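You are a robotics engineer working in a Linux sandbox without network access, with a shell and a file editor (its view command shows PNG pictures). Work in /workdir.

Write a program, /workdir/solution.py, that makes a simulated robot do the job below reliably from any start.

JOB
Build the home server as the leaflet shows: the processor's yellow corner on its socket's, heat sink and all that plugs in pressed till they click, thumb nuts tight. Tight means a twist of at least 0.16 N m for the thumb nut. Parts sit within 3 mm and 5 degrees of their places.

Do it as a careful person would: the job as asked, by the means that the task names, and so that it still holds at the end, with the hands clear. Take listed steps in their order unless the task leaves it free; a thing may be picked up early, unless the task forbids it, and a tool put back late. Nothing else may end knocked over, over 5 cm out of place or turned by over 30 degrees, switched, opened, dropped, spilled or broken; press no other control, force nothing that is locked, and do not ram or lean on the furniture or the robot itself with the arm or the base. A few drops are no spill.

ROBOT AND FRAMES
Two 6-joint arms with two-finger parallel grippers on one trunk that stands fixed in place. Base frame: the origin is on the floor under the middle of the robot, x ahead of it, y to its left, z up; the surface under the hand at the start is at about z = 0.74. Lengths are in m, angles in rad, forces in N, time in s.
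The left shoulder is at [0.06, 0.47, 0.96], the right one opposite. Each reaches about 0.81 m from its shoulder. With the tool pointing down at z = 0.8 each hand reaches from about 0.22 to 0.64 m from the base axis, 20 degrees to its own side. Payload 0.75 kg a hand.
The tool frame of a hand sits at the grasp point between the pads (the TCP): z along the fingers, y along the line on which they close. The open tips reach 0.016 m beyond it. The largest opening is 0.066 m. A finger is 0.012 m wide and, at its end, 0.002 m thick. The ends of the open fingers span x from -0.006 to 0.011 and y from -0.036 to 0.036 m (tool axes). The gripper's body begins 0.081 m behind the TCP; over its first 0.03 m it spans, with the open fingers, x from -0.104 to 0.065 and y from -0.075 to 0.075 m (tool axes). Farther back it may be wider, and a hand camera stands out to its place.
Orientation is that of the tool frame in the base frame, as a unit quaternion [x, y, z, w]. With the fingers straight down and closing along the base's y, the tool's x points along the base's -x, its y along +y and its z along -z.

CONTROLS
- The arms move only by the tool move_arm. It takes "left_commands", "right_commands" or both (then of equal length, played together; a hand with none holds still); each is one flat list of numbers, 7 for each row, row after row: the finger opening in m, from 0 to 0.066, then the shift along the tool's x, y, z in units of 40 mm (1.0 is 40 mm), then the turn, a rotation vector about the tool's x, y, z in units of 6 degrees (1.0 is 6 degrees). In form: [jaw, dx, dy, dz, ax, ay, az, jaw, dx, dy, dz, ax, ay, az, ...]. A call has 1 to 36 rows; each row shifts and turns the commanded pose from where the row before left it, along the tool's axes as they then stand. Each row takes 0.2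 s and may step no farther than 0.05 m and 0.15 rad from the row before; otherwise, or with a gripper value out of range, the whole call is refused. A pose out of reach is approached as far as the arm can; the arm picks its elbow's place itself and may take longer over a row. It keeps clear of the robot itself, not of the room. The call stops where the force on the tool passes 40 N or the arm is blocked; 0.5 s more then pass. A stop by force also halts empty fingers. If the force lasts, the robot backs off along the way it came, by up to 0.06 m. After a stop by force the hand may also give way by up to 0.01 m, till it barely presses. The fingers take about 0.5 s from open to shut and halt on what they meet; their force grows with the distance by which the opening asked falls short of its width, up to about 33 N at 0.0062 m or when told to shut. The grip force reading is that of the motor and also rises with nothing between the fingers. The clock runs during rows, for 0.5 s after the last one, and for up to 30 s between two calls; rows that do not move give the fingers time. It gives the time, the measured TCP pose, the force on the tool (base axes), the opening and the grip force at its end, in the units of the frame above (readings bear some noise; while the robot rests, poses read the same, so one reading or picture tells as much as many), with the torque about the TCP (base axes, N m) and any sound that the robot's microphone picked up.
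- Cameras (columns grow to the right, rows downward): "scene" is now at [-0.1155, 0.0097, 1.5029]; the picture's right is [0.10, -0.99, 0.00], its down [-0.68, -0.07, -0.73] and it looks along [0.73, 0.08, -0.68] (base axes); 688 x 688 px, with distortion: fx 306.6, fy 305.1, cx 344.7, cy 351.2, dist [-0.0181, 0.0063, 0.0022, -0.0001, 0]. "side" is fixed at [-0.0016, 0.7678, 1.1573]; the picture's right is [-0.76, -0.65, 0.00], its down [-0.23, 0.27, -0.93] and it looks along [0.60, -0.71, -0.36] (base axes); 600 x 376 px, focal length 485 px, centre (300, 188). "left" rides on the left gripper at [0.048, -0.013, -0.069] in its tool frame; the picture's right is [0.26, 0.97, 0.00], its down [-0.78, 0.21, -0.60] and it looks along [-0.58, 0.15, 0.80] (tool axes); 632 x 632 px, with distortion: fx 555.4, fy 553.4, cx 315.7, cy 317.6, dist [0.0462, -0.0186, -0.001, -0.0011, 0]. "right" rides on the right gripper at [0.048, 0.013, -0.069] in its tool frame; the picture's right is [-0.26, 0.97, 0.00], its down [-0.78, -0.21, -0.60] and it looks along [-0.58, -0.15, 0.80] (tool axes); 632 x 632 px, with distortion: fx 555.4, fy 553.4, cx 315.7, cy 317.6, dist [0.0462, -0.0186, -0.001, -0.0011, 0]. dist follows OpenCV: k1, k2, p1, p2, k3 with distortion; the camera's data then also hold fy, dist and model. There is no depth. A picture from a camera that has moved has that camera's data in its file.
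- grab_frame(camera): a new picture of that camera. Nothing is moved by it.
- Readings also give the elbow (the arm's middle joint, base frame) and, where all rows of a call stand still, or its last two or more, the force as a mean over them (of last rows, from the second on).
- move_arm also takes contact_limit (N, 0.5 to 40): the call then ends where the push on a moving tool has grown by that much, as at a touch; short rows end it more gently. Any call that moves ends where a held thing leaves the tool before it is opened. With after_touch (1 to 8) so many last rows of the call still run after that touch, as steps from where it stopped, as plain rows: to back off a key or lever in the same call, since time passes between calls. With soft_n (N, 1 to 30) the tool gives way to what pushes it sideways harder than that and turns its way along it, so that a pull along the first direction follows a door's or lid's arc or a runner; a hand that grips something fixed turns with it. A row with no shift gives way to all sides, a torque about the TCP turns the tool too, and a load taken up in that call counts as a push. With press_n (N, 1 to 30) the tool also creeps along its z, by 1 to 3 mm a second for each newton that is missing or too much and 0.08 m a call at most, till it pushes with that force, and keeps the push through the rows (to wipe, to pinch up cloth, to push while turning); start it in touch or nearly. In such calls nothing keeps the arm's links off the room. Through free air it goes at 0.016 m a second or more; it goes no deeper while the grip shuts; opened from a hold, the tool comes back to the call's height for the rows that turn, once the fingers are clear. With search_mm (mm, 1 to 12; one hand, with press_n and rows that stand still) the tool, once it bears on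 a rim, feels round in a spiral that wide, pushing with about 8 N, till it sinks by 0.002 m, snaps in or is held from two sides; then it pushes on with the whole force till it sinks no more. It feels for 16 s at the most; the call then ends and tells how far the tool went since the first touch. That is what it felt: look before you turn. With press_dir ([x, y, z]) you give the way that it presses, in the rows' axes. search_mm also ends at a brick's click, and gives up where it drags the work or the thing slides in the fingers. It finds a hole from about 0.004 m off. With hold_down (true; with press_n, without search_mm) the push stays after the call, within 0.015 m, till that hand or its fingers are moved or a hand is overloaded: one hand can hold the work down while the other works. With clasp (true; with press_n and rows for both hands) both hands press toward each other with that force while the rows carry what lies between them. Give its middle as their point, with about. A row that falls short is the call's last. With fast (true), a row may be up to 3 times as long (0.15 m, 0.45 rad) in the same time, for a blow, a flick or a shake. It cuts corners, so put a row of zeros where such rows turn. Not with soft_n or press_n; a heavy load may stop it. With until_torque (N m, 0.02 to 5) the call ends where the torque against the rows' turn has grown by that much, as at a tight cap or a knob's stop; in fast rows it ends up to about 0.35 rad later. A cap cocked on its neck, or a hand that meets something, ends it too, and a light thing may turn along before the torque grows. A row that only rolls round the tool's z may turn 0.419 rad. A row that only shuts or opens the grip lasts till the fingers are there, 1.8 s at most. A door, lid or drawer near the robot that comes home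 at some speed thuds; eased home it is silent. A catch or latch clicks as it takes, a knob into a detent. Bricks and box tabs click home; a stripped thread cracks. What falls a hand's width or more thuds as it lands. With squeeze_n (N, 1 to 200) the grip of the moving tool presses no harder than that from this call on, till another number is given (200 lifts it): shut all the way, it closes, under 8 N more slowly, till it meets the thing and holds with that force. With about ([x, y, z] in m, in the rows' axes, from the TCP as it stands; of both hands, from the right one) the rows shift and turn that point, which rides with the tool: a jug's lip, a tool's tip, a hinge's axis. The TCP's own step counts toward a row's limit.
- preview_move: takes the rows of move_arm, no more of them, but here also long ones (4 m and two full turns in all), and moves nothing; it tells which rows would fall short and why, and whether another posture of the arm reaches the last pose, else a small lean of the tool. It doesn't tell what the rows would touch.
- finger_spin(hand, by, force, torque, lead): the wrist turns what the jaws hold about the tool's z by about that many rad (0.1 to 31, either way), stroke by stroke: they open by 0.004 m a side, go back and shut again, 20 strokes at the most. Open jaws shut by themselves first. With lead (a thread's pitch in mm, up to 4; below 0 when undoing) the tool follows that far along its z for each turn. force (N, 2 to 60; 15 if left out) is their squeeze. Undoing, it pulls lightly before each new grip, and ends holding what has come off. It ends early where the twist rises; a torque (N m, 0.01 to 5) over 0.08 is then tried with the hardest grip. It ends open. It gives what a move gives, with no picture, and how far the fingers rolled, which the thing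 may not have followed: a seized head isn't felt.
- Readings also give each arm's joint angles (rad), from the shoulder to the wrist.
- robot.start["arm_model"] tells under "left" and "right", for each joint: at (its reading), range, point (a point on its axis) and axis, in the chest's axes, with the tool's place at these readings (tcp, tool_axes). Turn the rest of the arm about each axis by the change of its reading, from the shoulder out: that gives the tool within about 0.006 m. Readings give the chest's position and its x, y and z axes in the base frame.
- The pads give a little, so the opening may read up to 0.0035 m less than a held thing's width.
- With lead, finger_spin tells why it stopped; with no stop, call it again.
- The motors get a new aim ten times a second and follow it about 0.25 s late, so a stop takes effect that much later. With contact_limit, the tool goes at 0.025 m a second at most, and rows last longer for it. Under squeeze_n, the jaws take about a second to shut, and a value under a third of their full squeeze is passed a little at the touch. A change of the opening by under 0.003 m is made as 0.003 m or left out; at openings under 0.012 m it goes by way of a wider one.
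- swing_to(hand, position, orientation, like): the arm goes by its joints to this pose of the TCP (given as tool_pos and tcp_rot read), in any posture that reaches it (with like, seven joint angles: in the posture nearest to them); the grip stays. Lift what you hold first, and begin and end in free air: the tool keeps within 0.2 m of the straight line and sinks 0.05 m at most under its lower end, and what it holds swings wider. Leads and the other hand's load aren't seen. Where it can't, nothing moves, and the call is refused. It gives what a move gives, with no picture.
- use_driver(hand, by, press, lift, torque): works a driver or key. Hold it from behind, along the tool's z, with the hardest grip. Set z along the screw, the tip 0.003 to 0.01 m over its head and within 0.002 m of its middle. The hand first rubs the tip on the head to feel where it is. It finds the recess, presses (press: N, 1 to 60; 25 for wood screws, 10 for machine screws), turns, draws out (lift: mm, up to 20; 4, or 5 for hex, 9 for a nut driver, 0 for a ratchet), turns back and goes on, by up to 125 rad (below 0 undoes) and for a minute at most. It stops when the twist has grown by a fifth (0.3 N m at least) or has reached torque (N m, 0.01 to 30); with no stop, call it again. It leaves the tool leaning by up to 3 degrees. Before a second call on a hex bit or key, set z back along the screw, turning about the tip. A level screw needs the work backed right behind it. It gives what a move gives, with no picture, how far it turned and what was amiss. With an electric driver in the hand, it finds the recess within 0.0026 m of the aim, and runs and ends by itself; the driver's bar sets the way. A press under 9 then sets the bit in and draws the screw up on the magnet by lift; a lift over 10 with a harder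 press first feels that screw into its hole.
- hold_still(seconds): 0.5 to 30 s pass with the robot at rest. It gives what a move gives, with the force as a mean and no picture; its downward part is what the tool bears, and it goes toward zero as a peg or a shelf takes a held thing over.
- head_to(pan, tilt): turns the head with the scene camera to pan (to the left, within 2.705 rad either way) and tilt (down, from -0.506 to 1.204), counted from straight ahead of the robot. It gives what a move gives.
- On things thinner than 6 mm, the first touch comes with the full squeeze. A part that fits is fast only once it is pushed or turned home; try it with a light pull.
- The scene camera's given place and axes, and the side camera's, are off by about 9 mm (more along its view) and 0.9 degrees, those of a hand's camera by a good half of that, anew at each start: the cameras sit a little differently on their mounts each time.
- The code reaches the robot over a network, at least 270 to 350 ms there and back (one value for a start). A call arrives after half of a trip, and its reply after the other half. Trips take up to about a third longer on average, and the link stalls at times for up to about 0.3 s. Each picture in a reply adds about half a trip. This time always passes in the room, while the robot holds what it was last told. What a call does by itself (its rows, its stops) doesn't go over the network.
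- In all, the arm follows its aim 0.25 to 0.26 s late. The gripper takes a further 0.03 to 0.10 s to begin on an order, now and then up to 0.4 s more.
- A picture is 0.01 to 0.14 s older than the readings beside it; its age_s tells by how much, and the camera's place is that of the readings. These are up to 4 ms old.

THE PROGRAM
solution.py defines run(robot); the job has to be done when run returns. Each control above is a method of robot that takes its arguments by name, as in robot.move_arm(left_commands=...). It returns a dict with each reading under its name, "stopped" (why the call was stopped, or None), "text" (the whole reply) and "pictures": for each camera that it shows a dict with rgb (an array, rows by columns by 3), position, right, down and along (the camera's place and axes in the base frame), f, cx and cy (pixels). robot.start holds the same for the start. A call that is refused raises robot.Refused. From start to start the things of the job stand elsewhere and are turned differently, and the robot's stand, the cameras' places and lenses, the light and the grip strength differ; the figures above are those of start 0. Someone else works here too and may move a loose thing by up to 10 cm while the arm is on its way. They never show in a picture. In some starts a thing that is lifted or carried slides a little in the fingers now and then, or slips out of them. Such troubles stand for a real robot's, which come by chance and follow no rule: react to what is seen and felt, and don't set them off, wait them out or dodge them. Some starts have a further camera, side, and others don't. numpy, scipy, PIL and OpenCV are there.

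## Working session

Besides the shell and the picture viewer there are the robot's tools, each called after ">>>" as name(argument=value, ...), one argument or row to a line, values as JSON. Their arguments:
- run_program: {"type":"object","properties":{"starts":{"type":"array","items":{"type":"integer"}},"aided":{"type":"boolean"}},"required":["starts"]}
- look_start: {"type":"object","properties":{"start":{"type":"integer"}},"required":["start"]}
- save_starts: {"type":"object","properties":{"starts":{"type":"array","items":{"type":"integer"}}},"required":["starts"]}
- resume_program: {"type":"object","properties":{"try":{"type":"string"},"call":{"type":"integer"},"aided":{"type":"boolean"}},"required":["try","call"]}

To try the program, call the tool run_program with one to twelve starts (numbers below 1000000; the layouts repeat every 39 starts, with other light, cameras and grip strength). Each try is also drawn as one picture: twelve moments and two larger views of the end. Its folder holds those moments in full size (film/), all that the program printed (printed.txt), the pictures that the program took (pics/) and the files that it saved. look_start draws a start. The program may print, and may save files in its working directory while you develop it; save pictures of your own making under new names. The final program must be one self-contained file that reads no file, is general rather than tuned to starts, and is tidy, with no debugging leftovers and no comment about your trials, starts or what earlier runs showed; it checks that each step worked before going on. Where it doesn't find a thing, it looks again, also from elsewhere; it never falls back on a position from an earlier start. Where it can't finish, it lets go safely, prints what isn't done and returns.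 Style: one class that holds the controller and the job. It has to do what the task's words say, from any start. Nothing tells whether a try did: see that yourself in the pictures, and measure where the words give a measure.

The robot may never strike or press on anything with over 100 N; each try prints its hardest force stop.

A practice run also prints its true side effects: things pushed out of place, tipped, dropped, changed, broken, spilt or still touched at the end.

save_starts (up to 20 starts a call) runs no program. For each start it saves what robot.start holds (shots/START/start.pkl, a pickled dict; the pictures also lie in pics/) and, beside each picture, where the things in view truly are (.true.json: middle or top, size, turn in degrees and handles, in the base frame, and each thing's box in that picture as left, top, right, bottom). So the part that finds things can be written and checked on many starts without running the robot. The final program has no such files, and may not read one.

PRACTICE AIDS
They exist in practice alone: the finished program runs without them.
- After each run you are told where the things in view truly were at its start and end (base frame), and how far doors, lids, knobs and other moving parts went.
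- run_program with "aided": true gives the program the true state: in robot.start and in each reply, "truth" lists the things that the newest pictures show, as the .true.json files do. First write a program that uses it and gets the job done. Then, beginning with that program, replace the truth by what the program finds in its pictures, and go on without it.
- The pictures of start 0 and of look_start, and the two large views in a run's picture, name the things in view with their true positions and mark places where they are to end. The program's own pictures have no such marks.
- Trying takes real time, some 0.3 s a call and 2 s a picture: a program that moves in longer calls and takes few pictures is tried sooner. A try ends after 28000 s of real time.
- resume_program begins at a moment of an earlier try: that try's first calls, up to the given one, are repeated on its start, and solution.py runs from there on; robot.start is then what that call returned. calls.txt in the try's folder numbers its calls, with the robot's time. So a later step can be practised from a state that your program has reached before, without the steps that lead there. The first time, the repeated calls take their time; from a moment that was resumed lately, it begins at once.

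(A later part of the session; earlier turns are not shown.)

```bash
cd /workdir && python3 -c "
import json,pickle,os
for s in range(40):
    th={}
    for c in ['scene','right','left','side']:
        p=f'shots/{s}/pics/000_{c}.true.json'
        if os.path.exists(p):
            T=json.load(open(p))['things']
            if len(T)>len(th): th=T
    d=pickle.load(open(f'shots/{s}/start.pkl','rb'))
    def g(n):
        return [ (t['centre'],t['yaw']) for t in th if t['name']==n]
    print(s,len(th),list(d['pictures']),'ch',g('server chassis'),'cpu',g('processor'),'cov',g('clear cover'),'hs',g('heat sink'))
    print('     ',[(t['name'],t['centre'][:2]) for t in th if any(k in t['name'] for k in ['drive','card','stick','nut'])])
"
```

```text
0 16 ['scene', 'right', 'left', 'side'] ch [([0.502, 0.087, 0.81], -87.0)] cpu [([0.5, 0.27, 0.758], -90.0)] cov [([0.445, -0.193, 0.771], -93.0)] hs [([0.4, 0.425, 0.759], -90.0)]
      [('boot stick', [0.595, 0.27]), ('network card', [0.5, 0.37]), ('controller card', [0.5, 0.33]), ('red drive', [0.595, 0.37]), ('yellow drive', [0.595, 0.45]), ('blue drive', [0.595, 0.33])]
1 16 ['scene', 'right', 'left', 'side'] ch [([0.458, -0.068, 0.81], -90.0)] cpu [([0.444, 0.131, 0.758], -92.0)] cov [([0.394, -0.359, 0.771], -90.0)] hs [([0.351, 0.29, 0.759], -92.0)]
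      [('boot stick', [0.539, 0.127]), ('network card', [0.449, 0.231]), ('controller card', [0.447, 0.191]), ('red drive', [0.544, 0.227]), ('yellow drive', [0.547, 0.307]), ('blue drive', [0.542, 0.187])]
2 16 ['scene', 'right', 'left', 'side'] ch [([0.475, 0.04, 0.81], -90.0)] cpu [([0.5, 0.22, 0.758], -90.0)] cov [([0.411, -0.28, 0.771], -79.0)] hs [([0.4, 0.375, 0.759], -90.0)]
      [('boot stick', [0.595, 0.22]), ('network card', [0.5, 0.32]), ('controller card', [0.5, 0.28]), ('red drive', [0.595, 0.32]), ('yellow drive', [0.595, 0.4]), ('blue drive', [0.595, 0.28])]
3 16 ['scene', 'right', 'left', 'side'] ch [([0.501, 0.028, 0.81], -93.0)] cpu [([0.488, 0.231, 0.758], -88.0)] cov [([0.42, -0.328, 0.771], 76.0)] hs [([0.384, 0.383, 0.759], -88.0)]
      [('boot stick', [0.583, 0.233]), ('network card', [0.485, 0.331]), ('controller card', [0.486, 0.291]), ('red drive', [0.58, 0.333]), ('yellow drive', [0.578, 0.413]), ('blue drive', [0.581, 0.293])]
4 16 ['scene', 'right', 'left', 'side'] ch [([0.465, 0.086, 0.81], -86.0)] cpu [([0.442, 0.283, 0.758], -87.0)] cov [([0.411, -0.182, 0.771], -90.0)] hs [([0.334, 0.432, 0.759], -87.0)]
      [('boot stick', [0.537, 0.288]), ('network card', [0.436, 0.382]), ('controller card', [0.439, 0.343]), ('red drive', [0.531, 0.388]), ('yellow drive', [0.527, 0.468]), ('blue drive', [0.534, 0.348])]
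5 16 ['scene', 'right', 'left', 'side'] ch [([0.483, 0.034, 0.81], -84.0)] cpu [([0.488, 0.226, 0.758], -90.0)] cov [([0.448, -0.274, 0.771], -97.0)] hs [([0.389, 0.382, 0.759], -90.0)]
      [('boot stick', [0.583, 0.225]), ('network card', [0.488, 0.326]), ('controller card', [0.488, 0.286]), ('red drive', [0.583, 0.325]), ('yellow drive', [0.584, 0.405]), ('blue drive', [0.583, 0.285])]
6 16 ['scene', 'right', 'left', 'side'] ch [([0.455, -0.075, 0.81], -165.0)] cpu [([0.502, 0.129, 0.758], -85.0)] cov [([0.455, -0.345, 0.771], -90.0)] hs [([0.39, 0.276, 0.759], -85.0)]
      [('boot stick', [0.597, 0.137]), ('network card', [0.494, 0.229]), ('controller card', [0.497, 0.189]), ('red drive', [0.589, 0.237]), ('yellow drive', [0.582, 0.316]), ('blue drive', [0.592, 0.197])]
7 16 ['scene', 'right', 'left', 'side'] ch [([0.443, 0.079, 0.81], -78.0)] cpu [([0.429, 0.278, 0.758], -91.0)] cov [([0.405, -0.211, 0.771], -88.0)] hs [([0.331, 0.435, 0.759], -91.0)]
      [('boot stick', [0.524, 0.277]), ('network card', [0.43, 0.378]), ('controller card', [0.429, 0.338]), ('red drive', [0.525, 0.377]), ('yellow drive', [0.526, 0.457]), ('blue drive', [0.524, 0.337])]
8 16 ['scene', 'right', 'left', 'side'] ch [([0.435, 0.032, 0.81], -85.0)] cpu [([0.502, 0.23, 0.758], -85.0)] cov [([0.447, -0.246, 0.771], -89.0)] hs [([0.387, 0.375, 0.759], -85.0)]
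      [('boot stick', [0.596, 0.239]), ('network card', [0.492, 0.33]), ('controller card', [0.496, 0.29]), ('red drive', [0.587, 0.339]), ('yellow drive', [0.579, 0.418]), ('blue drive', [0.591, 0.299])]
9 16 ['scene', 'right', 'left', 'side'] ch [([0.503, 0.076, 0.81], -95.0)] cpu [([0.499, 0.281, 0.758], -87.0)] cov [([0.429, -0.227, 0.771], -178.0)] hs [([0.392, 0.431, 0.759], -87.0)]
      [('boot stick', [0.594, 0.286]), ('network card', [0.495, 0.381]), ('controller card', [0.497, 0.341]), ('red drive', [0.589, 0.386]), ('yellow drive', [0.586, 0.466]), ('blue drive', [0.591, 0.346])]
10 16 ['scene', 'right', 'left', 'side'] ch [([0.382, 0.027, 0.81], 98.0)] cpu [([0.428, 0.233, 0.758], -97.0)] cov [([0.418, -0.246, 0.771], 91.0)] hs [([0.347, 0.399, 0.759], -97.0)]
      [('boot stick', [0.522, 0.222]), ('network card', [0.44, 0.332]), ('controller card', [0.435, 0.293]), ('red drive', [0.534, 0.321]), ('yellow drive', [0.544, 0.4]), ('blue drive', [0.529, 0.281])]
11 16 ['scene', 'right', 'left', 'side'] ch [([0.499, -0.02, 0.81], -174.0)] cpu [([0.5, 0.17, 0.758], -90.0)] cov [([0.454, -0.284, 0.771], -91.0)] hs [([0.4, 0.325, 0.759], -90.0)]
      [('boot stick', [0.595, 0.17]), ('network card', [0.5, 0.27]), ('controller card', [0.5, 0.23]), ('red drive', [0.595, 0.27]), ('yellow drive', [0.595, 0.35]), ('blue drive', [0.595, 0.23])]
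12 16 ['scene', 'right', 'left', 'side'] ch [([0.532, 0.028, 0.81], -83.0)] cpu [([0.526, 0.224, 0.758], -92.0)] cov [([0.468, -0.33, 0.771], -172.0)] hs [([0.43, 0.382, 0.759], -92.0)]
      [('boot stick', [0.621, 0.221]), ('network card', [0.529, 0.324]), ('controller card', [0.528, 0.284]), ('red drive', [0.624, 0.321]), ('yellow drive', [0.626, 0.401]), ('blue drive', [0.623, 0.281])]
13 16 ['scene', 'right', 'left', 'side'] ch [([0.513, -0.132, 0.81], 172.0)] cpu [([0.483, 0.082, 0.758], -92.0)] cov [([0.461, -0.4, 0.771], -90.0)] hs [([0.389, 0.241, 0.759], -92.0)]
      [('boot stick', [0.578, 0.078]), ('network card', [0.487, 0.182]), ('controller card', [0.485, 0.142]), ('red drive', [0.582, 0.178]), ('yellow drive', [0.585, 0.258]), ('blue drive', [0.58, 0.138])]
14 16 ['scene', 'right', 'left', 'side'] ch [([0.432, -0.067, 0.81], -85.0)] cpu [([0.426, 0.122, 0.758], -91.0)] cov [([0.374, -0.416, 0.771], -90.0)] hs [([0.329, 0.278, 0.759], -91.0)]
      [('boot stick', [0.521, 0.12]), ('network card', [0.428, 0.222]), ('controller card', [0.427, 0.182]), ('red drive', [0.523, 0.22]), ('yellow drive', [0.524, 0.3]), ('blue drive', [0.522, 0.18])]
15 16 ['scene', 'right', 'left', 'side'] ch [([0.534, -0.127, 0.81], 10.0)] cpu [([0.533, 0.075, 0.758], -92.0)] cov [([0.498, -0.399, 0.771], -89.0)] hs [([0.439, 0.233, 0.759], -92.0)]
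      [('boot stick', [0.628, 0.072]), ('network card', [0.537, 0.175]), ('controller card', [0.535, 0.135]), ('red drive', [0.632, 0.172]), ('yellow drive', [0.634, 0.252]), ('blue drive', [0.63, 0.132])]
16 16 ['scene', 'right', 'left', 'side'] ch [([0.46, -0.017, 0.81], -97.0)] cpu [([0.45, 0.17, 0.758], -90.0)] cov [([0.333, -0.318, 0.771], -104.0)] hs [([0.35, 0.325, 0.759], -90.0)]
      [('boot stick', [0.545, 0.17]), ('network card', [0.45, 0.27]), ('controller card', [0.45, 0.23]), ('red drive', [0.545, 0.27]), ('yellow drive', [0.545, 0.35]), ('blue drive', [0.545, 0.23])]
17 16 ['scene', 'right', 'left', 'side'] ch [([0.465, -0.07, 0.81], -90.0)] cpu [([0.45, 0.12, 0.758], -90.0)] cov [([0.376, -0.334, 0.771], -92.0)] hs [([0.35, 0.275, 0.759], -90.0)]
      [('boot stick', [0.545, 0.12]), ('network card', [0.45, 0.22]), ('controller card', [0.45, 0.18]), ('red drive', [0.545, 0.22]), ('yellow drive', [0.545, 0.3]), ('blue drive', [0.545, 0.18])]
18 16 ['scene', 'right', 'left', 'side'] ch [([0.522, 0.076, 0.81], -95.0)] cpu [([0.549, 0.282, 0.758], -88.0)] cov [([0.477, -0.196, 0.771], -90.0)] hs [([0.444, 0.434, 0.759], -88.0)]
      [('boot stick', [0.644, 0.285]), ('network card', [0.546, 0.382]), ('controller card', [0.547, 0.342]), ('red drive', [0.641, 0.385]), ('yellow drive', [0.638, 0.465]), ('blue drive', [0.642, 0.345])]
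19 16 ['scene', 'right', 'left', 'side'] ch [([0.488, 0.025, 0.81], 14.0)] cpu [([0.542, 0.229, 0.758], -84.0)] cov [([0.486, -0.252, 0.771], -87.0)] hs [([0.426, 0.372, 0.759], -84.0)]
      [('boot stick', [0.637, 0.239]), ('network card', [0.531, 0.328]), ('controller card', [0.536, 0.288]), ('red drive', [0.626, 0.338]), ('yellow drive', [0.617, 0.418]), ('blue drive', [0.63, 0.299])]
20 16 ['scene', 'right', 'left', 'side'] ch [([0.419, 0.035, 0.81], 13.0)] cpu [([0.451, 0.224, 0.758], -88.0)] cov [([0.36, -0.296, 0.771], 92.0)] hs [([0.345, 0.374, 0.759], -88.0)]
      [('boot stick', [0.546, 0.228]), ('network card', [0.447, 0.324]), ('controller card', [0.449, 0.284]), ('red drive', [0.542, 0.328]), ('yellow drive', [0.539, 0.408]), ('blue drive', [0.544, 0.288])]
21 16 ['scene', 'right', 'left', 'side'] ch [([0.542, 0.078, 0.81], -93.0)] cpu [([0.55, 0.28, 0.758], -84.0)] cov [([0.5, -0.198, 0.771], -92.0)] hs [([0.434, 0.424, 0.759], -84.0)]
      [('boot stick', [0.644, 0.291]), ('network card', [0.539, 0.38]), ('controller card', [0.543, 0.34]), ('red drive', [0.634, 0.39]), ('yellow drive', [0.625, 0.47]), ('blue drive', [0.638, 0.35])]
22 16 ['scene', 'right', 'left', 'side'] ch [([0.419, 0.032, 0.81], -173.0)] cpu [([0.428, 0.233, 0.758], -96.0)] cov [([0.408, -0.243, 0.771], -90.0)] hs [([0.344, 0.397, 0.759], -96.0)]
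      [('boot stick', [0.522, 0.223]), ('network card', [0.438, 0.332]), ('controller card', [0.434, 0.292]), ('red drive', [0.532, 0.322]), ('yellow drive', [0.54, 0.402]), ('blue drive', [0.528, 0.283])]
23 16 ['scene', 'right', 'left', 'side'] ch [([0.517, 0.072, 0.81], -94.0)] cpu [([0.492, 0.277, 0.758], -87.0)] cov [([0.455, -0.195, 0.771], -90.0)] hs [([0.384, 0.427, 0.759], -87.0)]
      [('boot stick', [0.587, 0.281]), ('network card', [0.487, 0.377]), ('controller card', [0.489, 0.337]), ('red drive', [0.582, 0.381]), ('yellow drive', [0.578, 0.461]), ('blue drive', [0.584, 0.341])]
24 16 ['scene', 'right', 'left', 'side'] ch [([0.472, 0.078, 0.81], -95.0)] cpu [([0.491, 0.272, 0.758], -87.0)] cov [([0.419, -0.236, 0.771], -174.0)] hs [([0.382, 0.421, 0.759], -87.0)]
      [('boot stick', [0.586, 0.277]), ('network card', [0.485, 0.372]), ('controller card', [0.487, 0.332]), ('red drive', [0.58, 0.377]), ('yellow drive', [0.575, 0.457]), ('blue drive', [0.582, 0.337])]
25 16 ['scene', 'right', 'left', 'side'] ch [([0.415, -0.024, 0.81], -178.0)] cpu [([0.436, 0.171, 0.758], -88.0)] cov [([0.362, -0.305, 0.771], 177.0)] hs [([0.33, 0.322, 0.759], -88.0)]
      [('boot stick', [0.531, 0.175]), ('network card', [0.432, 0.271]), ('controller card', [0.434, 0.231]), ('red drive', [0.527, 0.275]), ('yellow drive', [0.524, 0.355]), ('blue drive', [0.529, 0.235])]
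26 16 ['scene', 'right', 'left', 'side'] ch [([0.461, -0.026, 0.81], 7.0)] cpu [([0.5, 0.17, 0.758], -90.0)] cov [([0.458, -0.305, 0.771], -89.0)] hs [([0.4, 0.325, 0.759], -90.0)]
      [('boot stick', [0.595, 0.17]), ('network card', [0.5, 0.27]), ('controller card', [0.5, 0.23]), ('red drive', [0.595, 0.27]), ('yellow drive', [0.595, 0.35]), ('blue drive', [0.595, 0.23])]
27 16 ['scene', 'right', 'left', 'side'] ch [([0.481, -0.119, 0.81], 15.0)] cpu [([0.54, 0.073, 0.758], -91.0)] cov [([0.46, -0.436, 0.771], -176.0)] hs [([0.443, 0.23, 0.759], -91.0)]
      [('boot stick', [0.635, 0.072]), ('network card', [0.542, 0.173]), ('controller card', [0.541, 0.133]), ('red drive', [0.637, 0.172]), ('yellow drive', [0.638, 0.252]), ('blue drive', [0.636, 0.132])]
28 16 ['scene', 'right', 'left', 'side'] ch [([0.545, 0.078, 0.81], -88.0)] cpu [([0.523, 0.279, 0.758], -93.0)] cov [([0.505, -0.314, 0.769], -94.0)] hs [([0.432, 0.439, 0.759], -93.0)]
      [('boot stick', [0.618, 0.274]), ('network card', [0.529, 0.379]), ('controller card', [0.526, 0.339]), ('red drive', [0.623, 0.374]), ('yellow drive', [0.628, 0.454]), ('blue drive', [0.621, 0.334])]
29 16 ['scene', 'right', 'left', 'side'] ch [([0.446, -0.021, 0.81], -85.0)] cpu [([0.449, 0.172, 0.758], -89.0)] cov [([0.362, -0.327, 0.771], -86.0)] hs [([0.346, 0.325, 0.759], -89.0)]
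      [('boot stick', [0.544, 0.174]), ('network card', [0.447, 0.272]), ('controller card', [0.448, 0.232]), ('red drive', [0.542, 0.274]), ('yellow drive', [0.54, 0.354]), ('blue drive', [0.543, 0.234])]
30 16 ['scene', 'right', 'left', 'side'] ch [([0.515, -0.07, 0.81], -90.0)] cpu [([0.5, 0.12, 0.758], -90.0)] cov [([0.431, -0.398, 0.771], 87.0)] hs [([0.4, 0.275, 0.759], -90.0)]
      [('boot stick', [0.595, 0.12]), ('network card', [0.5, 0.22]), ('controller card', [0.5, 0.18]), ('red drive', [0.595, 0.22]), ('yellow drive', [0.595, 0.3]), ('blue drive', [0.595, 0.18])]
31 16 ['scene', 'right', 'left', 'side'] ch [([0.518, 0.034, 0.81], -85.0)] cpu [([0.478, 0.227, 0.758], -93.0)] cov [([0.446, -0.25, 0.771], -90.0)] hs [([0.385, 0.386, 0.759], -93.0)]
      [('boot stick', [0.573, 0.223]), ('network card', [0.483, 0.327]), ('controller card', [0.481, 0.287]), ('red drive', [0.578, 0.323]), ('yellow drive', [0.581, 0.402]), ('blue drive', [0.576, 0.283])]
32 16 ['scene', 'right', 'left', 'side'] ch [([0.454, -0.019, 0.81], -83.0)] cpu [([0.428, 0.18, 0.758], -95.0)] cov [([0.405, -0.295, 0.771], -90.0)] hs [([0.343, 0.344, 0.759], -95.0)]
      [('boot stick', [0.523, 0.172]), ('network card', [0.437, 0.28]), ('controller card', [0.434, 0.24]), ('red drive', [0.532, 0.271]), ('yellow drive', [0.539, 0.351]), ('blue drive', [0.528, 0.232])]
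33 16 ['scene', 'right', 'left', 'side'] ch [([0.379, -0.115, 0.81], -96.0)] cpu [([0.402, 0.082, 0.758], -90.0)] cov [([0.346, -0.408, 0.771], -90.0)] hs [([0.301, 0.237, 0.759], -90.0)]
      [('boot stick', [0.497, 0.082]), ('network card', [0.401, 0.182]), ('controller card', [0.401, 0.142]), ('red drive', [0.496, 0.182]), ('yellow drive', [0.496, 0.262]), ('blue drive', [0.496, 0.142])]
34 16 ['scene', 'right', 'left', 'side'] ch [([0.377, -0.025, 0.81], -86.0)] cpu [([0.4, 0.17, 0.758], -90.0)] cov [([0.33, -0.309, 0.771], -166.0)] hs [([0.3, 0.325, 0.759], -90.0)]
      [('boot stick', [0.495, 0.17]), ('network card', [0.4, 0.27]), ('controller card', [0.4, 0.23]), ('red drive', [0.495, 0.27]), ('yellow drive', [0.495, 0.35]), ('blue drive', [0.495, 0.23])]
35 16 ['scene', 'right', 'left', 'side'] ch [([0.404, -0.019, 0.81], -89.0)] cpu [([0.4, 0.17, 0.758], -90.0)] cov [([0.357, -0.302, 0.771], -90.0)] hs [([0.3, 0.325, 0.759], -90.0)]
      [('boot stick', [0.495, 0.17]), ('network card', [0.4, 0.27]), ('controller card', [0.4, 0.23]), ('red drive', [0.495, 0.27]), ('yellow drive', [0.495, 0.35]), ('blue drive', [0.495, 0.23])]
36 16 ['scene', 'right', 'left', 'side'] ch [([0.479, 0.061, 0.81], -5.0)] cpu [([0.502, 0.273, 0.758], -91.0)] cov [([0.462, -0.193, 0.771], -91.0)] hs [([0.405, 0.43, 0.759], -91.0)]
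      [('boot stick', [0.597, 0.271]), ('network card', [0.504, 0.373]), ('controller card', [0.503, 0.333]), ('red drive', [0.599, 0.371]), ('yellow drive', [0.601, 0.451]), ('blue drive', [0.598, 0.331])]
37 16 ['scene', 'right', 'left', 'side'] ch [([0.452, -0.067, 0.81], -94.0)] cpu [([0.442, 0.131, 0.758], -87.0)] cov [([0.408, -0.36, 0.771], -88.0)] hs [([0.334, 0.281, 0.759], -87.0)]
      [('boot stick', [0.537, 0.136]), ('network card', [0.437, 0.231]), ('controller card', [0.439, 0.191]), ('red drive', [0.532, 0.236]), ('yellow drive', [0.527, 0.316]), ('blue drive', [0.534, 0.196])]
38 16 ['scene', 'right', 'left', 'side'] ch [([0.445, -0.125, 0.81], -86.0)] cpu [([0.446, 0.073, 0.758], -91.0)] cov [([0.392, -0.428, 0.771], -90.0)] hs [([0.348, 0.229, 0.759], -91.0)]
      [('boot stick', [0.541, 0.071]), ('network card', [0.447, 0.173]), ('controller card', [0.447, 0.133]), ('red drive', [0.542, 0.171]), ('yellow drive', [0.543, 0.251]), ('blue drive', [0.542, 0.131])]
39 16 ['scene', 'right', 'left', 'side'] ch [([0.502, 0.087, 0.81], -87.0)] cpu [([0.5, 0.27, 0.758], -90.0)] cov [([0.445, -0.193, 0.771], -93.0)] hs [([0.4, 0.425, 0.759], -90.0)]
      [('boot stick', [0.595, 0.27]), ('network card', [0.5, 0.37]), ('controller card', [0.5, 0.33]), ('red drive', [0.595, 0.37]), ('yellow drive', [0.595, 0.45]), ('blue drive', [0.595, 0.33])]
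```

```bash
cd /workdir && mkdir -p v && python3 -c "
import cv2,numpy as np
ims=[]
for s in range(12):
    im=cv2.imread(f'shots/{s}/pics/000_scene.png')
    im=im[200:500,100:620].copy()
    cv2.putText(im,str(s),(5,20),0,0.7,(0,255,255),2)
    ims.append(im)
cv2.imwrite('v/m.png',np.vstack([np.hstack(ims[i:i+3]) for i in range(0,12,3)]))
"
```

```text
(no output)
```

View /workdir/v/m.png

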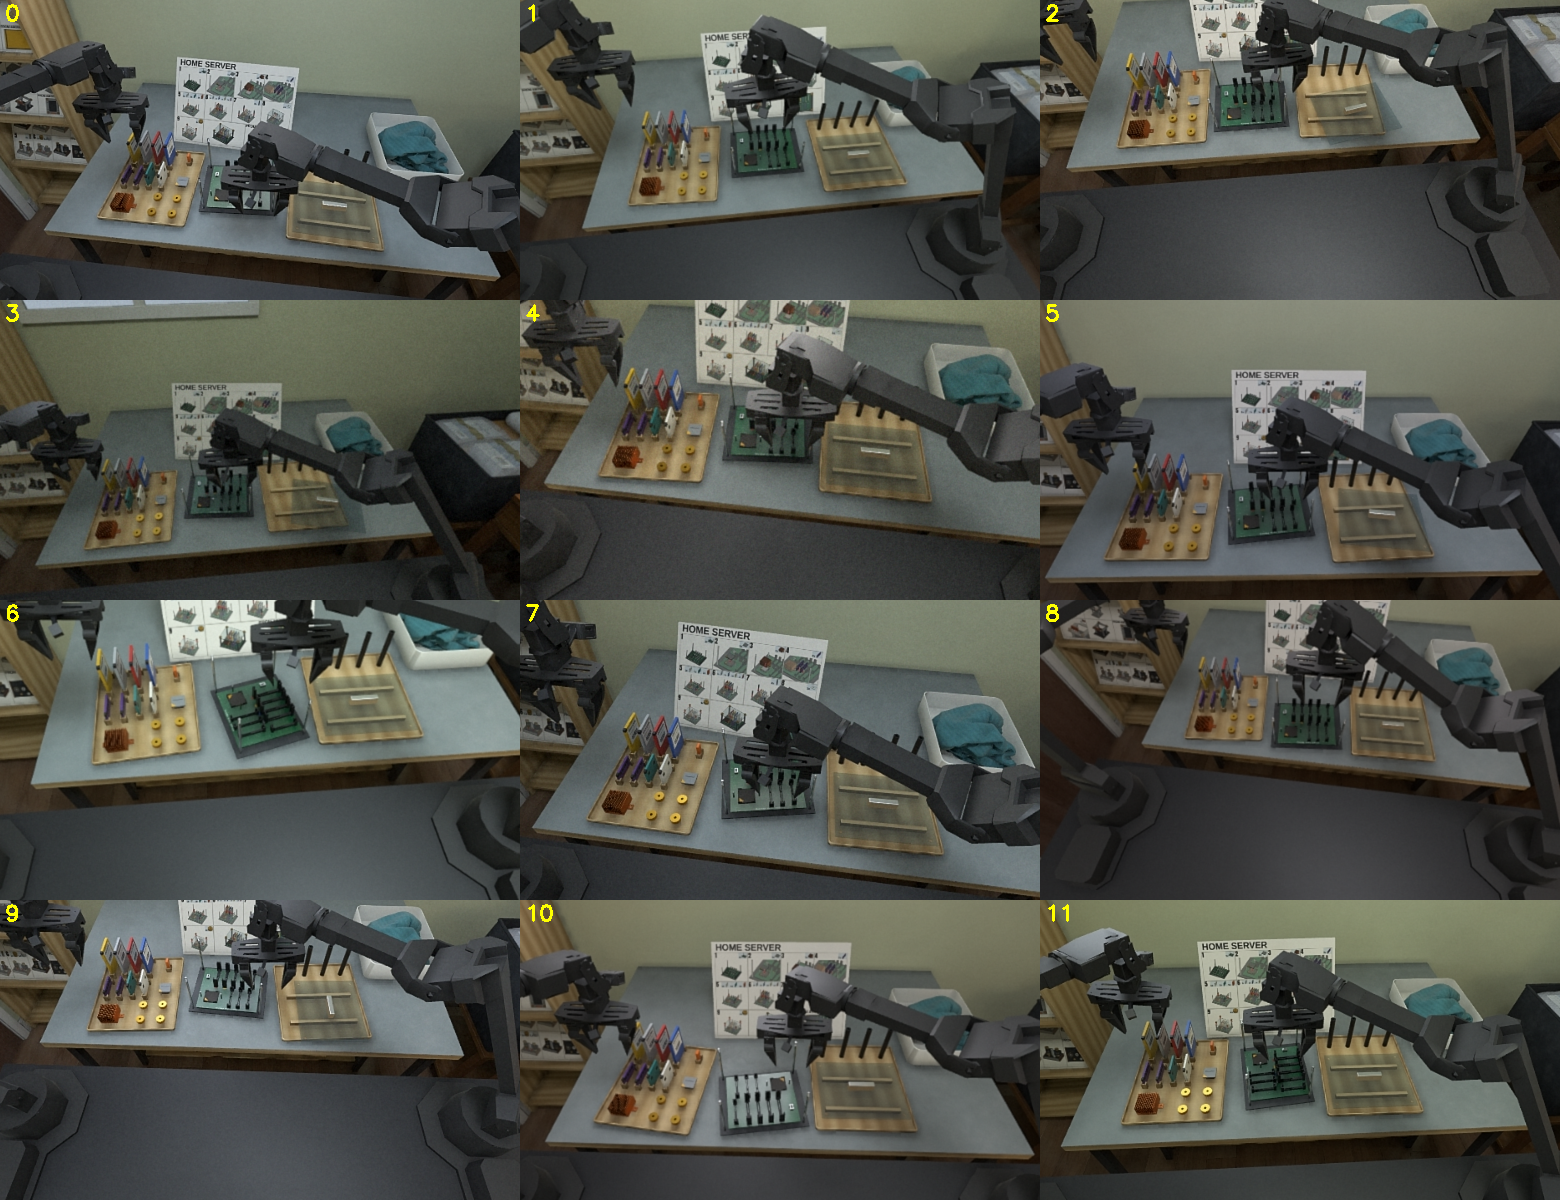

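```bash
cd /workdir && cat > solution.py <<'EOF'
import numpy as np, os, sys, time
from scipy.spatial.transform import Rotation as R

def look_rot(side, along, up_hint):
    a=np.array([-0.58,0.15 if side=='left' else -0.15,0.80]); a/=np.linalg.norm(a)
    d=np.array([-0.78,0.21 if side=='left' else -0.21,-0.60]); d-=a*(a@d); d/=np.linalg.norm(d)
    C=np.c_[np.cross(d,a),d,a]
    al=np.array(along,float); al/=np.linalg.norm(al)
    dn=-np.array(up_hint,float); dn-=al*(al@dn); dn/=np.linalg.norm(dn)
    return np.c_[np.cross(dn,al),dn,al]@C.T

def run(robot):
    print(os.getcwd(), os.listdir('.'), sys.version, os.cpu_count())
    print([a for a in dir(robot) if not a.startswith('_')])
    print(robot.start.get('truth'))
    st=robot.start
    def go(side,p,Rm,jaw=0.066):
        nonlocal st
        p0=np.array(st[side+'_tool_pos']); R0=R.from_quat(st[side+'_tcp_rot'])
        rv=(R0.inv()*R.from_matrix(Rm)).as_rotvec()
        n=int(max(np.linalg.norm(p-p0)/0.04,np.linalg.norm(rv)/0.12))+1
        rows=[]
        for i in range(n):
            Ri=R0*R.from_rotvec(rv*i/n)
            rows+=[jaw]+list(Ri.inv().apply((p-p0)/n)/0.04)+list(np.degrees(rv/n)/6)
        rows=[float(x) for x in rows]
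        print(robot.preview_move(**{side+'_commands':rows})['text'])
        st=robot.move_arm(**{side+'_commands':rows})
        print('goal',p,R.from_matrix(Rm).as_quat()); print(st['text']); print(list(st.keys()), list(st['pictures']))
    D=np.diag([-1.,1,-1])
    go('right',np.array([0.35,-0.35,1.05]),D)
    r=robot.grab_frame(camera='scene'); print(r['text'], r.keys())
    Rm=R.from_euler('y',-30,degrees=True).as_matrix()@D
    for y in (0.15,0.05):
        go('left',np.array([0.55,y,1.0]),Rm)
        robot.grab_frame(camera='left')
    Rm=R.from_euler('y',-40,degrees=True).as_matrix()@D
    for y,z in ((0.0,0.97),(0.1,0.97),(0.2,0.97)):
        go('left',np.array([0.62,y,z]),Rm)
        robot.grab_frame(camera='left')
EOF
```

```text
(no output)
```

>>> run_program(
  starts=[0],
  aided=true,
)

```text
start 0: the program ran to its end; ended at 17 s after 18 calls; force stops 0; side effects: none; picture: runs/003_start0/film.png
truly, at the start (base frame, m): server chassis middle [0.502, 0.087, 0.81], turned -87.0 degrees; processor middle [0.5, 0.27, 0.758], turned -90.0 degrees; spacer tube middle [0.597, -0.11, 0.803], turned -93.0 degrees; spacer tube middle [0.594, -0.17, 0.803], turned -93.0 degrees; spacer tube middle [0.591, -0.23, 0.803], turned -93.0 degrees; spacer tube middle [0.589, -0.29, 0.803], turned -93.0 degrees; clear cover middle [0.445, -0.193, 0.771], turned -93.0 degrees; heat sink middle [0.4, 0.425, 0.759], turned -90.0 degrees; memory module middle [0.5, 0.45, 0.762], turned -90.0 degrees; memory module middle [0.5, 0.41, 0.762], turned -90.0 degrees; boot stick middle [0.595, 0.27, 0.765], turned -90.0 degrees; network card middle [0.5, 0.37, 0.775], turned -90.0 degrees; controller card middle [0.5, 0.33, 0.777], turned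 -90.0 degrees; red drive middle [0.595, 0.37, 0.797], turned -90.0 degrees; yellow drive middle [0.595, 0.45, 0.797], turned -90.0 degrees; blue drive middle [0.595, 0.33, 0.797], turned -90.0 degrees
truly, at the end (base frame, m): server chassis middle [0.502, 0.087, 0.81], turned -87.0 degrees; processor middle [0.5, 0.27, 0.758], turned -90.0 degrees; spacer tube middle [0.597, -0.11, 0.803], turned -93.0 degrees; spacer tube middle [0.594, -0.17, 0.803], turned -93.0 degrees; spacer tube middle [0.591, -0.23, 0.803], turned -93.0 degrees; spacer tube middle [0.589, -0.29, 0.803], turned -93.0 degrees; clear cover middle [0.445, -0.193, 0.771], turned -93.0 degrees; heat sink middle [0.4, 0.425, 0.759], turned -90.0 degrees; memory module middle [0.5, 0.45, 0.762], turned -90.0 degrees; memory module middle [0.5, 0.41, 0.762], turned -90.0 degrees; boot stick middle [0.595, 0.27, 0.765], turned -90.0 degrees; network card middle [0.5, 0.37, 0.775], turned -90.0 degrees; controller card middle [0.5, 0.33, 0.777], turned -90.0 degrees; red drive middle [0.595, 0.37, 0.797], turned -90.0 degrees; yellow drive middle [0.595, 0.45, 0.797], turned -90.0 degrees; blue drive middle [0.595, 0.33, 0.797], turned -90.0 degrees
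eft_tcp_rot: [0.006, 0.943, 0.005, 0.331]
left_force: [20.3, -16.8, 0.4]
left_moment: [0.01, 0.07, -0.09]
left_finger_gap: 0.0661
left_grip_force: 0.1
left_joint angles: [0.709, 0.904, 0.0, 0.632, -0.475, 1.112, 0.798]
left_elbow: [0.2668, 0.2928, 1.0991]
right_tool_pos: [0.3497, -0.3495, 1.0468]
right_tcp_rot: [0.0, 1.0, 0.009, -0.003]
right_force: [4.3, 2.9, 0.1]
right_moment: [-0.05, 0.04, -0.11]
right_finger_gap: 0.0661
right_grip_force: 0.0
right_joint angles: [0.382, -0.148, 0.0, 1.782, 0.019, 1.508, 0.382]
right_elbow: [0.0731, -0.4649, 1.2661]
left joints allow a turn about the tool's z of: [3.84, -2.094]
chest position: [0.0001, -0.0, 0.9601]
chest axes: [[1.0, 0.0, 0.0], [0.0, 1.0, 0.0], [0.0, 0.0, 1.0]]
head pan, tilt: [0.105, 0.754]
['stopped', 'text', 't', 'left_tool_pos', 'left_tcp_rot', 'left_force', 'left_moment', 'left_finger_gap', 'left_grip_force', 'left_joint angles', 'left_elbow', 'right_tool_pos', 'right_tcp_rot', 'right_force', 'right_moment', 'right_finger_gap', 'right_grip_force', 'right_joint angles', 'right_elbow', "left joints allow a turn about the tool's z of", 'chest position', 'chest axes', 'head pan, tilt', 'truth', 'pictures'] []
every row is in reach
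goal [0.62 0.2  0.97] [0.         0.93969262 0.         0.34202014]
t: 16.0
left_tool_pos: [0.6207, 0.2006, 0.9738]
left_tcp_rot: [-0.008, 0.938, -0.002, 0.348]
left_force: [13.1, -9.0, -0.4]
left_moment: [0.0, 0.02, 0.1]
left_finger_gap: 0.0661
left_grip_force: 0.1
left_joint angles: [0.559, 0.574, 0.0, 1.176, -0.492, 0.824, 0.808]
left_elbow: [0.241, 0.3569, 1.1789]
right_tool_pos: [0.3497, -0.3496, 1.0468]
right_tcp_rot: [0.0, 1.0, 0.009, -0.003]
right_force: [2.7, 2.8, 0.4]
right_moment: [-0.08, 0.04, -0.05]
right_finger_gap: 0.0661
right_grip_force: 0.1
right_joint angles: [0.382, -0.15, 0.0, 1.784, 0.019, 1.508, 0.382]
right_elbow: [0.0731, -0.4649, 1.2661]
left joints allow a turn about the tool's z of: [3.84, -2.269]
chest position: [0.0001, -0.0, 0.9601]
chest axes: [[1.0, 0.0, 0.0], [0.0, 1.0, 0.0], [0.0, 0.0, 1.0]]
head pan, tilt: [0.105, 0.754]
['stopped', 'text', 't', 'left_tool_pos', 'left_tcp_rot', 'left_force', 'left_moment', 'left_finger_gap', 'left_grip_force', 'left_joint angles', 'left_elbow', 'right_tool_pos', 'right_tcp_rot', 'right_force', 'right_moment', 'right_finger_gap', 'right_grip_force', 'right_joint angles', 'right_elbow', "left joints allow a turn about the tool's z of", 'chest position', 'chest axes', 'head pan, tilt', 'truth', 'pictures'] []
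```

```bash
cd /workdir; ls -R runs/003_start0; cat runs/003_start0/calls.txt; head -c 9000 runs/003_start0/printed.txt | cut -c1-600
```

```text
runs/003_start0:
calls.txt
film
film.png
pics
printed.txt
solution.py

runs/003_start0/film:
00_0s.png
01_0s.png
02_4s.png
03_4s.png
04_4s.png
05_9s.png
06_9s.png
07_14s.png
08_14s.png
09_14s.png
10_17s.png
11_17s.png

runs/003_start0/pics:
000_left.json
000_left.png
000_right.json
000_right.png
000_scene.json
000_scene.png
000_side.json
000_side.png
003_scene.json
003_scene.png
006_left.json
006_left.png
010_left.json
010_left.png
013_left.json
013_left.png
016_left.json
016_left.png
020_left.json
020_left.png
1 0.3 s preview_move
2 3.2 s move_arm
3 3.6 s grab_frame
4 4.2 s preview_move
5 6.5 s move_arm
6 6.9 s grab_frame
7 7.5 s preview_move
8 9.1 s move_arm
9 9.4 s grab_frame
10 10.0 s preview_move
11 11.1 s move_arm
12 11.4 s grab_frame
13 12.0 s preview_move
14 13.5 s move_arm
15 13.8 s grab_frame
16 14.4 s preview_move
17 16.0 s move_arm
18 16.4 s grab_frame
/workdir/runs/003_start0 ['.link', 'solution.py', 'printed.txt', 'pics'] 3.13.15 (main, Aug  5 2026, 12:25:43) [GCC 15.3.0] 2
['Refused', 'start']
[{'name': 'server chassis', 'centre': [0.502, 0.087, 0.81], 'size': [0.23, 0.19, 0.14], 'yaw': -87.0, 'tilt': 0, 'foot_top_z': [0.74, 0.88]}, {'name': 'processor', 'centre': [0.5, 0.27, 0.758], 'size': [0.036, 0.036, 0.004], 'yaw': -90.0, 'tilt': 0, 'foot_top_z': [0.756, 0.76]}, {'name': 'spacer tube', 'centre': [0.597, -0.11, 0.803], 'size': [0.015, 0.014, 0.118], 'yaw': -93.0, 'tilt': 0, 'foot_top_z': [0.744, 0.862]}, {'name': 'spacer tube', 'centre': [0.594, -0.17, 0.803], 'size': [0.015, 0.014, 0.118], 'yaw': -93.0, 'tilt': 0, 'foot_top_z': [0.744, 0.862]}, {'name': 'spacer tube', 'centre'
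every row is in reach
goal [ 0.35 -0.35  1.05] [0. 1. 0. 0.]
t: 3.2
left_tool_pos: [0.3884, 0.342, 1.0363]
left_tcp_rot: [0.002, 1.0, 0.004, -0.009]
left_force: [-1.5, 0.9, -0.9]
left_moment: [-0.08, -0.11, -0.01]
left_finger_gap: 0.0661
left_grip_force: 0.0
left_joint angles: [0.37, -0.007, 0.0, 1.658, 0.002, 1.511, 0.367]
left_elbow: [0.1139, 0.449, 1.2601]
right_tool_pos: [0.351, -0.3488, 1.0464]
right_tcp_rot: [0.001, 1.0, 0.005, -0.004]
right_force: [8.3, 3.3, 2.5]
right_moment: [-0.05, -0.03, -0.11]
right_finger_gap: 0.0661
right_grip_force: 0.1
right_joint angles: [0.386, -0.141, 0.0, 1.775, 0.014, 1.511, 0.386]
right_elbow: [0.0761, -0.4639, 1.265]
right joints allow a turn about the tool's z of: [2.618, -3.316]
chest position: [0.0001, -0.0, 0.9601]
chest axes: [[1.0, 0.0, 0.0], [0.0, 1.0, 0.0], [0.0, 0.0, 1.0]]
head pan, tilt: [0.105, 0.754]
['stopped', 'text', 't', 'left_tool_pos', 'left_tcp_rot', 'left_force', 'left_moment', 'left_finger_gap', 'left_grip_force', 'left_joint angles', 'left_elbow', 'right_tool_pos', 'right_tcp_rot', 'right_force', 'right_moment', 'right_finger_gap', 'right_grip_force', 'right_joint angles', 'right_elbow', "right joints allow a turn about the tool's z of", 'chest position', 'chest axes', 'head pan, tilt', 'truth', 'pictures'] []
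taken dict_keys(['stopped', 'text', 'taken', 'truth', 'pictures'])
every row is in reach
goal [0.55 0.15 1.  ] [0.         0.96592583 0.         0.25881905]
t: 6.5
left_tool_pos: [0.5482, 0.1517, 0.9981]
left_tcp_rot: [0.002, 0.968, 0.004, 0.251]
left_force: [-9.9, 9.5, -2.8]
left_moment: [0.07, 0.17, -0.07]
left_finger_gap: 0.0661
left_grip_force: 0.0
left_joint angles: [0.684, 0.539, 0.0, 1.079, -0.351, 1.145, 0.764]
left_elbow: [0.2188, 0.3401, 1.187]
right_tool_pos: [0.35, -0.3491, 1.0469]
right_tcp_rot: [0.0, 1.0, 0.008, -0.003]
right_force: [5.6, 3.7, 1.8]
right_moment: [-0.13, 0.08, -0.11]
right_finger_gap: 0.0661
right_grip_force: 0.1
right_joint angles: [0.384, -0.148, 0.0, 1.782, 0.017, 1.508, 0.382]
right_elbow: [0.074, -0.4639, 1.265]
left joints allow a turn about the tool's z of: [3.84, -2.269]
chest position: [0.0001, -0.0, 0.9601]
chest axes: [[1.0, 0.0, 0.0], [0.0, 1.0, 0.0], [0.0, 0.0, 1.0]]
head pan, tilt: [0.105, 0.754]
['stopped', 'text', 't', 'left_tool_pos', 'left_tcp_rot', 'left_force', 'left_moment', 'left_finger_gap', 'left_grip_force', 'left_joint angles', 'left_elbow', 'right_tool_pos', 'right_tcp_rot', 'right_force', 'right_moment', 'right_finger_gap', 'right_grip_force', 'right_joint angles', 'right_elbow', "left joints allow a turn about the tool's z of", 'chest position', 'chest axes', 'head pan, tilt', 'truth', 'pictures'] []
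left hand would fall short: row 3 (row 3: the arm is stretched; short by 0.012 m and 0.0 rad; no clear posture reaches the last pose from here; it does with the tool turned by [-0.157, -0.192, -0.087] rad about the base axes)
goal [0.55 0.05 1.  ] [0.         0.96592583 0.         0.25881905]
t: 9.1
left_tool_pos: [0.5526, 0.0606, 1.0001]
left_tcp_rot: [-0.004, 0.965, 0.0, 0.262]
left_force: [-6.4, 6.8, -0.3]
left_moment: [-0.15, 0.0, 0.06]
left_finger_gap: 0.0661
left_grip_force: 0.1
left_joint angles: [0.808, 0.979, 0.0, 0.271, -0.377, 1.513, 0.764]
left_elbow: [0.2548, 0.2661, 1.0781]
left hand out of reach, approached as far as the arm can: row 3 (row 3: the arm is stretched; short by 0.012 m and 0.0 rad)
right_tool_pos: [0.3499, -0.3493, 1.0468]
right_tcp_rot: [0.0, 1.0, 0.008, -0.003]
right_force: [5.1, 3.6, 0.7]
right_moment: [-0.1, 0.04, -0.1]
right_finger_gap: 0.0661
right_grip_force: 0.0
right_joint angles: [0.384, -0.148, 0.0, 1.782, 0.017, 1.508, 0.382]
right_elbow: [0.0741, -0.465, 1.2662]
left joints allow a turn about the tool's z of: [3.84, -2.269]
chest position: [0.0001, -0.0, 0.9601]
chest axes: [[1.0, 0.0, 0.0], [0.0, 1.0, 0.0], [0.0, 0.0, 1.0]]
head pan, tilt: [0.105, 0.754]
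['stopped', 'text', 't', 'left_tool_pos', 'left_tcp_rot', 'left_force', 'left_moment', 'left_finger_gap', 'left_grip_force', 'left_joint angles', 'left_elbow', 'left hand out of reach, approached as far as the arm can', 'right_tool_pos', 'right_tcp_rot', 'right_force', 'right_moment', 'right_finger_gap', 'right_grip_force', 'right_joint angles', 'right_elbow', "left joints allow a turn about the tool's z of", 'chest position', 'chest axes', 'head pan, tilt', 'truth', 'pictures'] []
left hand would fall short: row 1, 2, 3 (row 1: the arm is stretched; short by 0.03 m and 0.052 rad; no clear posture reaches the last pose from here)
goal [0.62 0.   0.97] [0.         0.93969262 0.         0.34202014]
t: 11.1
left_tool_pos: [0.5531, 0.0601, 1.0002]
left_tcp_rot: [-0.004, 0.965, 0.0, 0.263]
left_force: [-5.1, 4.6, 2.1]
left_moment: [-0.2, -0.01, 0.05]
left_finger_gap: 0.0661
left_grip_force: 0.1
left_joint angles: [0.808, 0.995, 0.0, 0.241, -0.377, 1.525, 0.761]
left_elbow: [0.2559, 0.2648, 1.0739]
left hand out of reach, approached as far as the arm can: row 1 (row 1: the arm is stretched; short by 0.031 m and 0.052 rad)
right_tool_pos: [0.3498, -0.3494, 1.0468]
right_tcp_rot: [0.0, 1.0, 0.009, -0.003]
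right_force: [4.7, 2.7, 2.0]
right_moment: [-0.08, 0.04, -0.11]
right_finger_gap: 0.0661
right_grip_force: 0.0
right_joint angles: [0.384, -0.148, 0.0, 1.782, 0.017, 1.508, 0.382]
right_elbow: [0.0731, -0.4649, 1.2661]
left joints allow a turn about the tool's z of: [3.84, -2.269]
chest position: [0.0001, -0.0, 0.9601]
chest axes: [[1.0, 0.0, 0.0], [0.0, 1.0, 0.0], [0.0, 0.0, 1.0]]
head pan, tilt: [0.105, 0.754]
['stopped', 'text', 't', 'left_tool_pos', 'left_tcp_rot', 'left_force', 'left_moment', 'left_finger_gap', 'left_grip_force', 'left_joint angles', 'left_elbow', 'left hand out of reach, approached as far as the arm can', 'right_tool_pos', 'right_tcp_rot', 'right_force', 'right_moment', 'right_finger_gap', 'right_grip_force', 'right_joint angles', 'right_elbow', "left joints allow a turn about the tool's z of", 'chest position', 'chest axes', 'head pan, tilt', 'truth', 'pictures'] []
every row is in reach
goal [0.62 0.1  0.97] [0.         0.93969262 0.         0.34202014]
t: 13.5
left_tool_pos: [0.6195, 0.0988, 0.9536]
left_tcp_rot: [0.006, 0.943, 0.005, 0.331]
left_force: [20.3, -16.8, 0.4]
left_moment: [0.01, 0.07, -0.09]
left_finger_gap: 0.0661
left_grip_force: 0.1
left_joint angles: [0.709, 0.904, 0.0, 0.632, -0.475, 1.112, 0.798]
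left_elbow: [0.2668, 0.2928, 1.0991]
right_tool_pos: [0.3497, -0.3495, 1.0468]
right_tcp_rot: [0.0, 1.0, 0.009, -0.003]
right_force: [4.3, 2.9, 0.1]
right_moment: [-0.05, 0.04, -0.11]
right_finger_gap: 0.0661
right_gri
```

View /workdir/runs/003_start0/film.png

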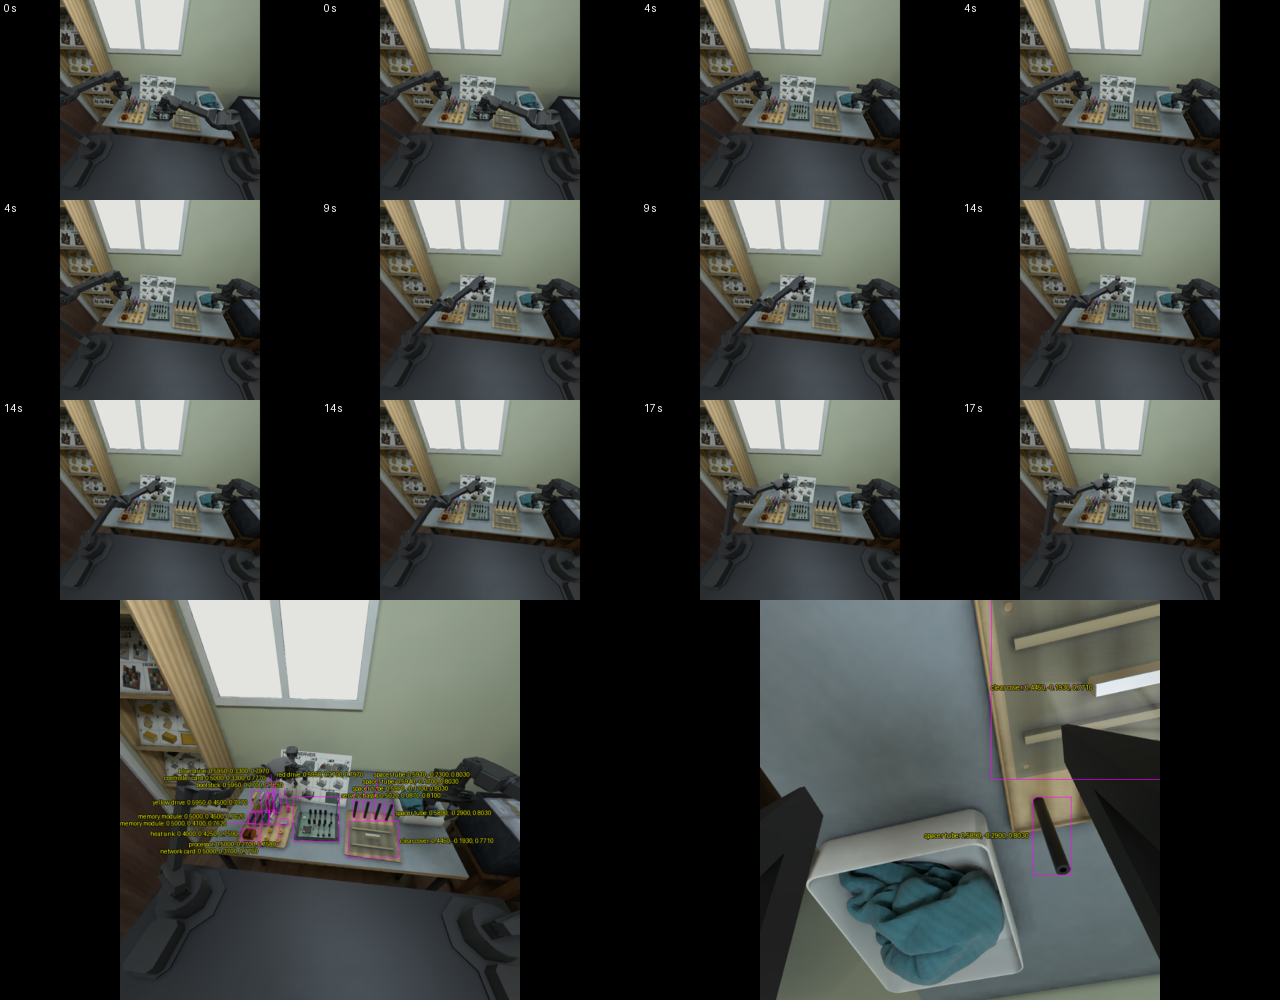

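```bash
cd /workdir && python3 -c "
import cv2,numpy as np
ims=[cv2.imread(f'runs/003_start0/pics/{n}_left.png')[::-1,::-1] for n in ['006','010','016','020']]
cv2.imwrite('v/m.png',np.vstack([np.hstack(ims[:2]),np.hstack(ims[2:])]))
"
```

```text
(no output)
```

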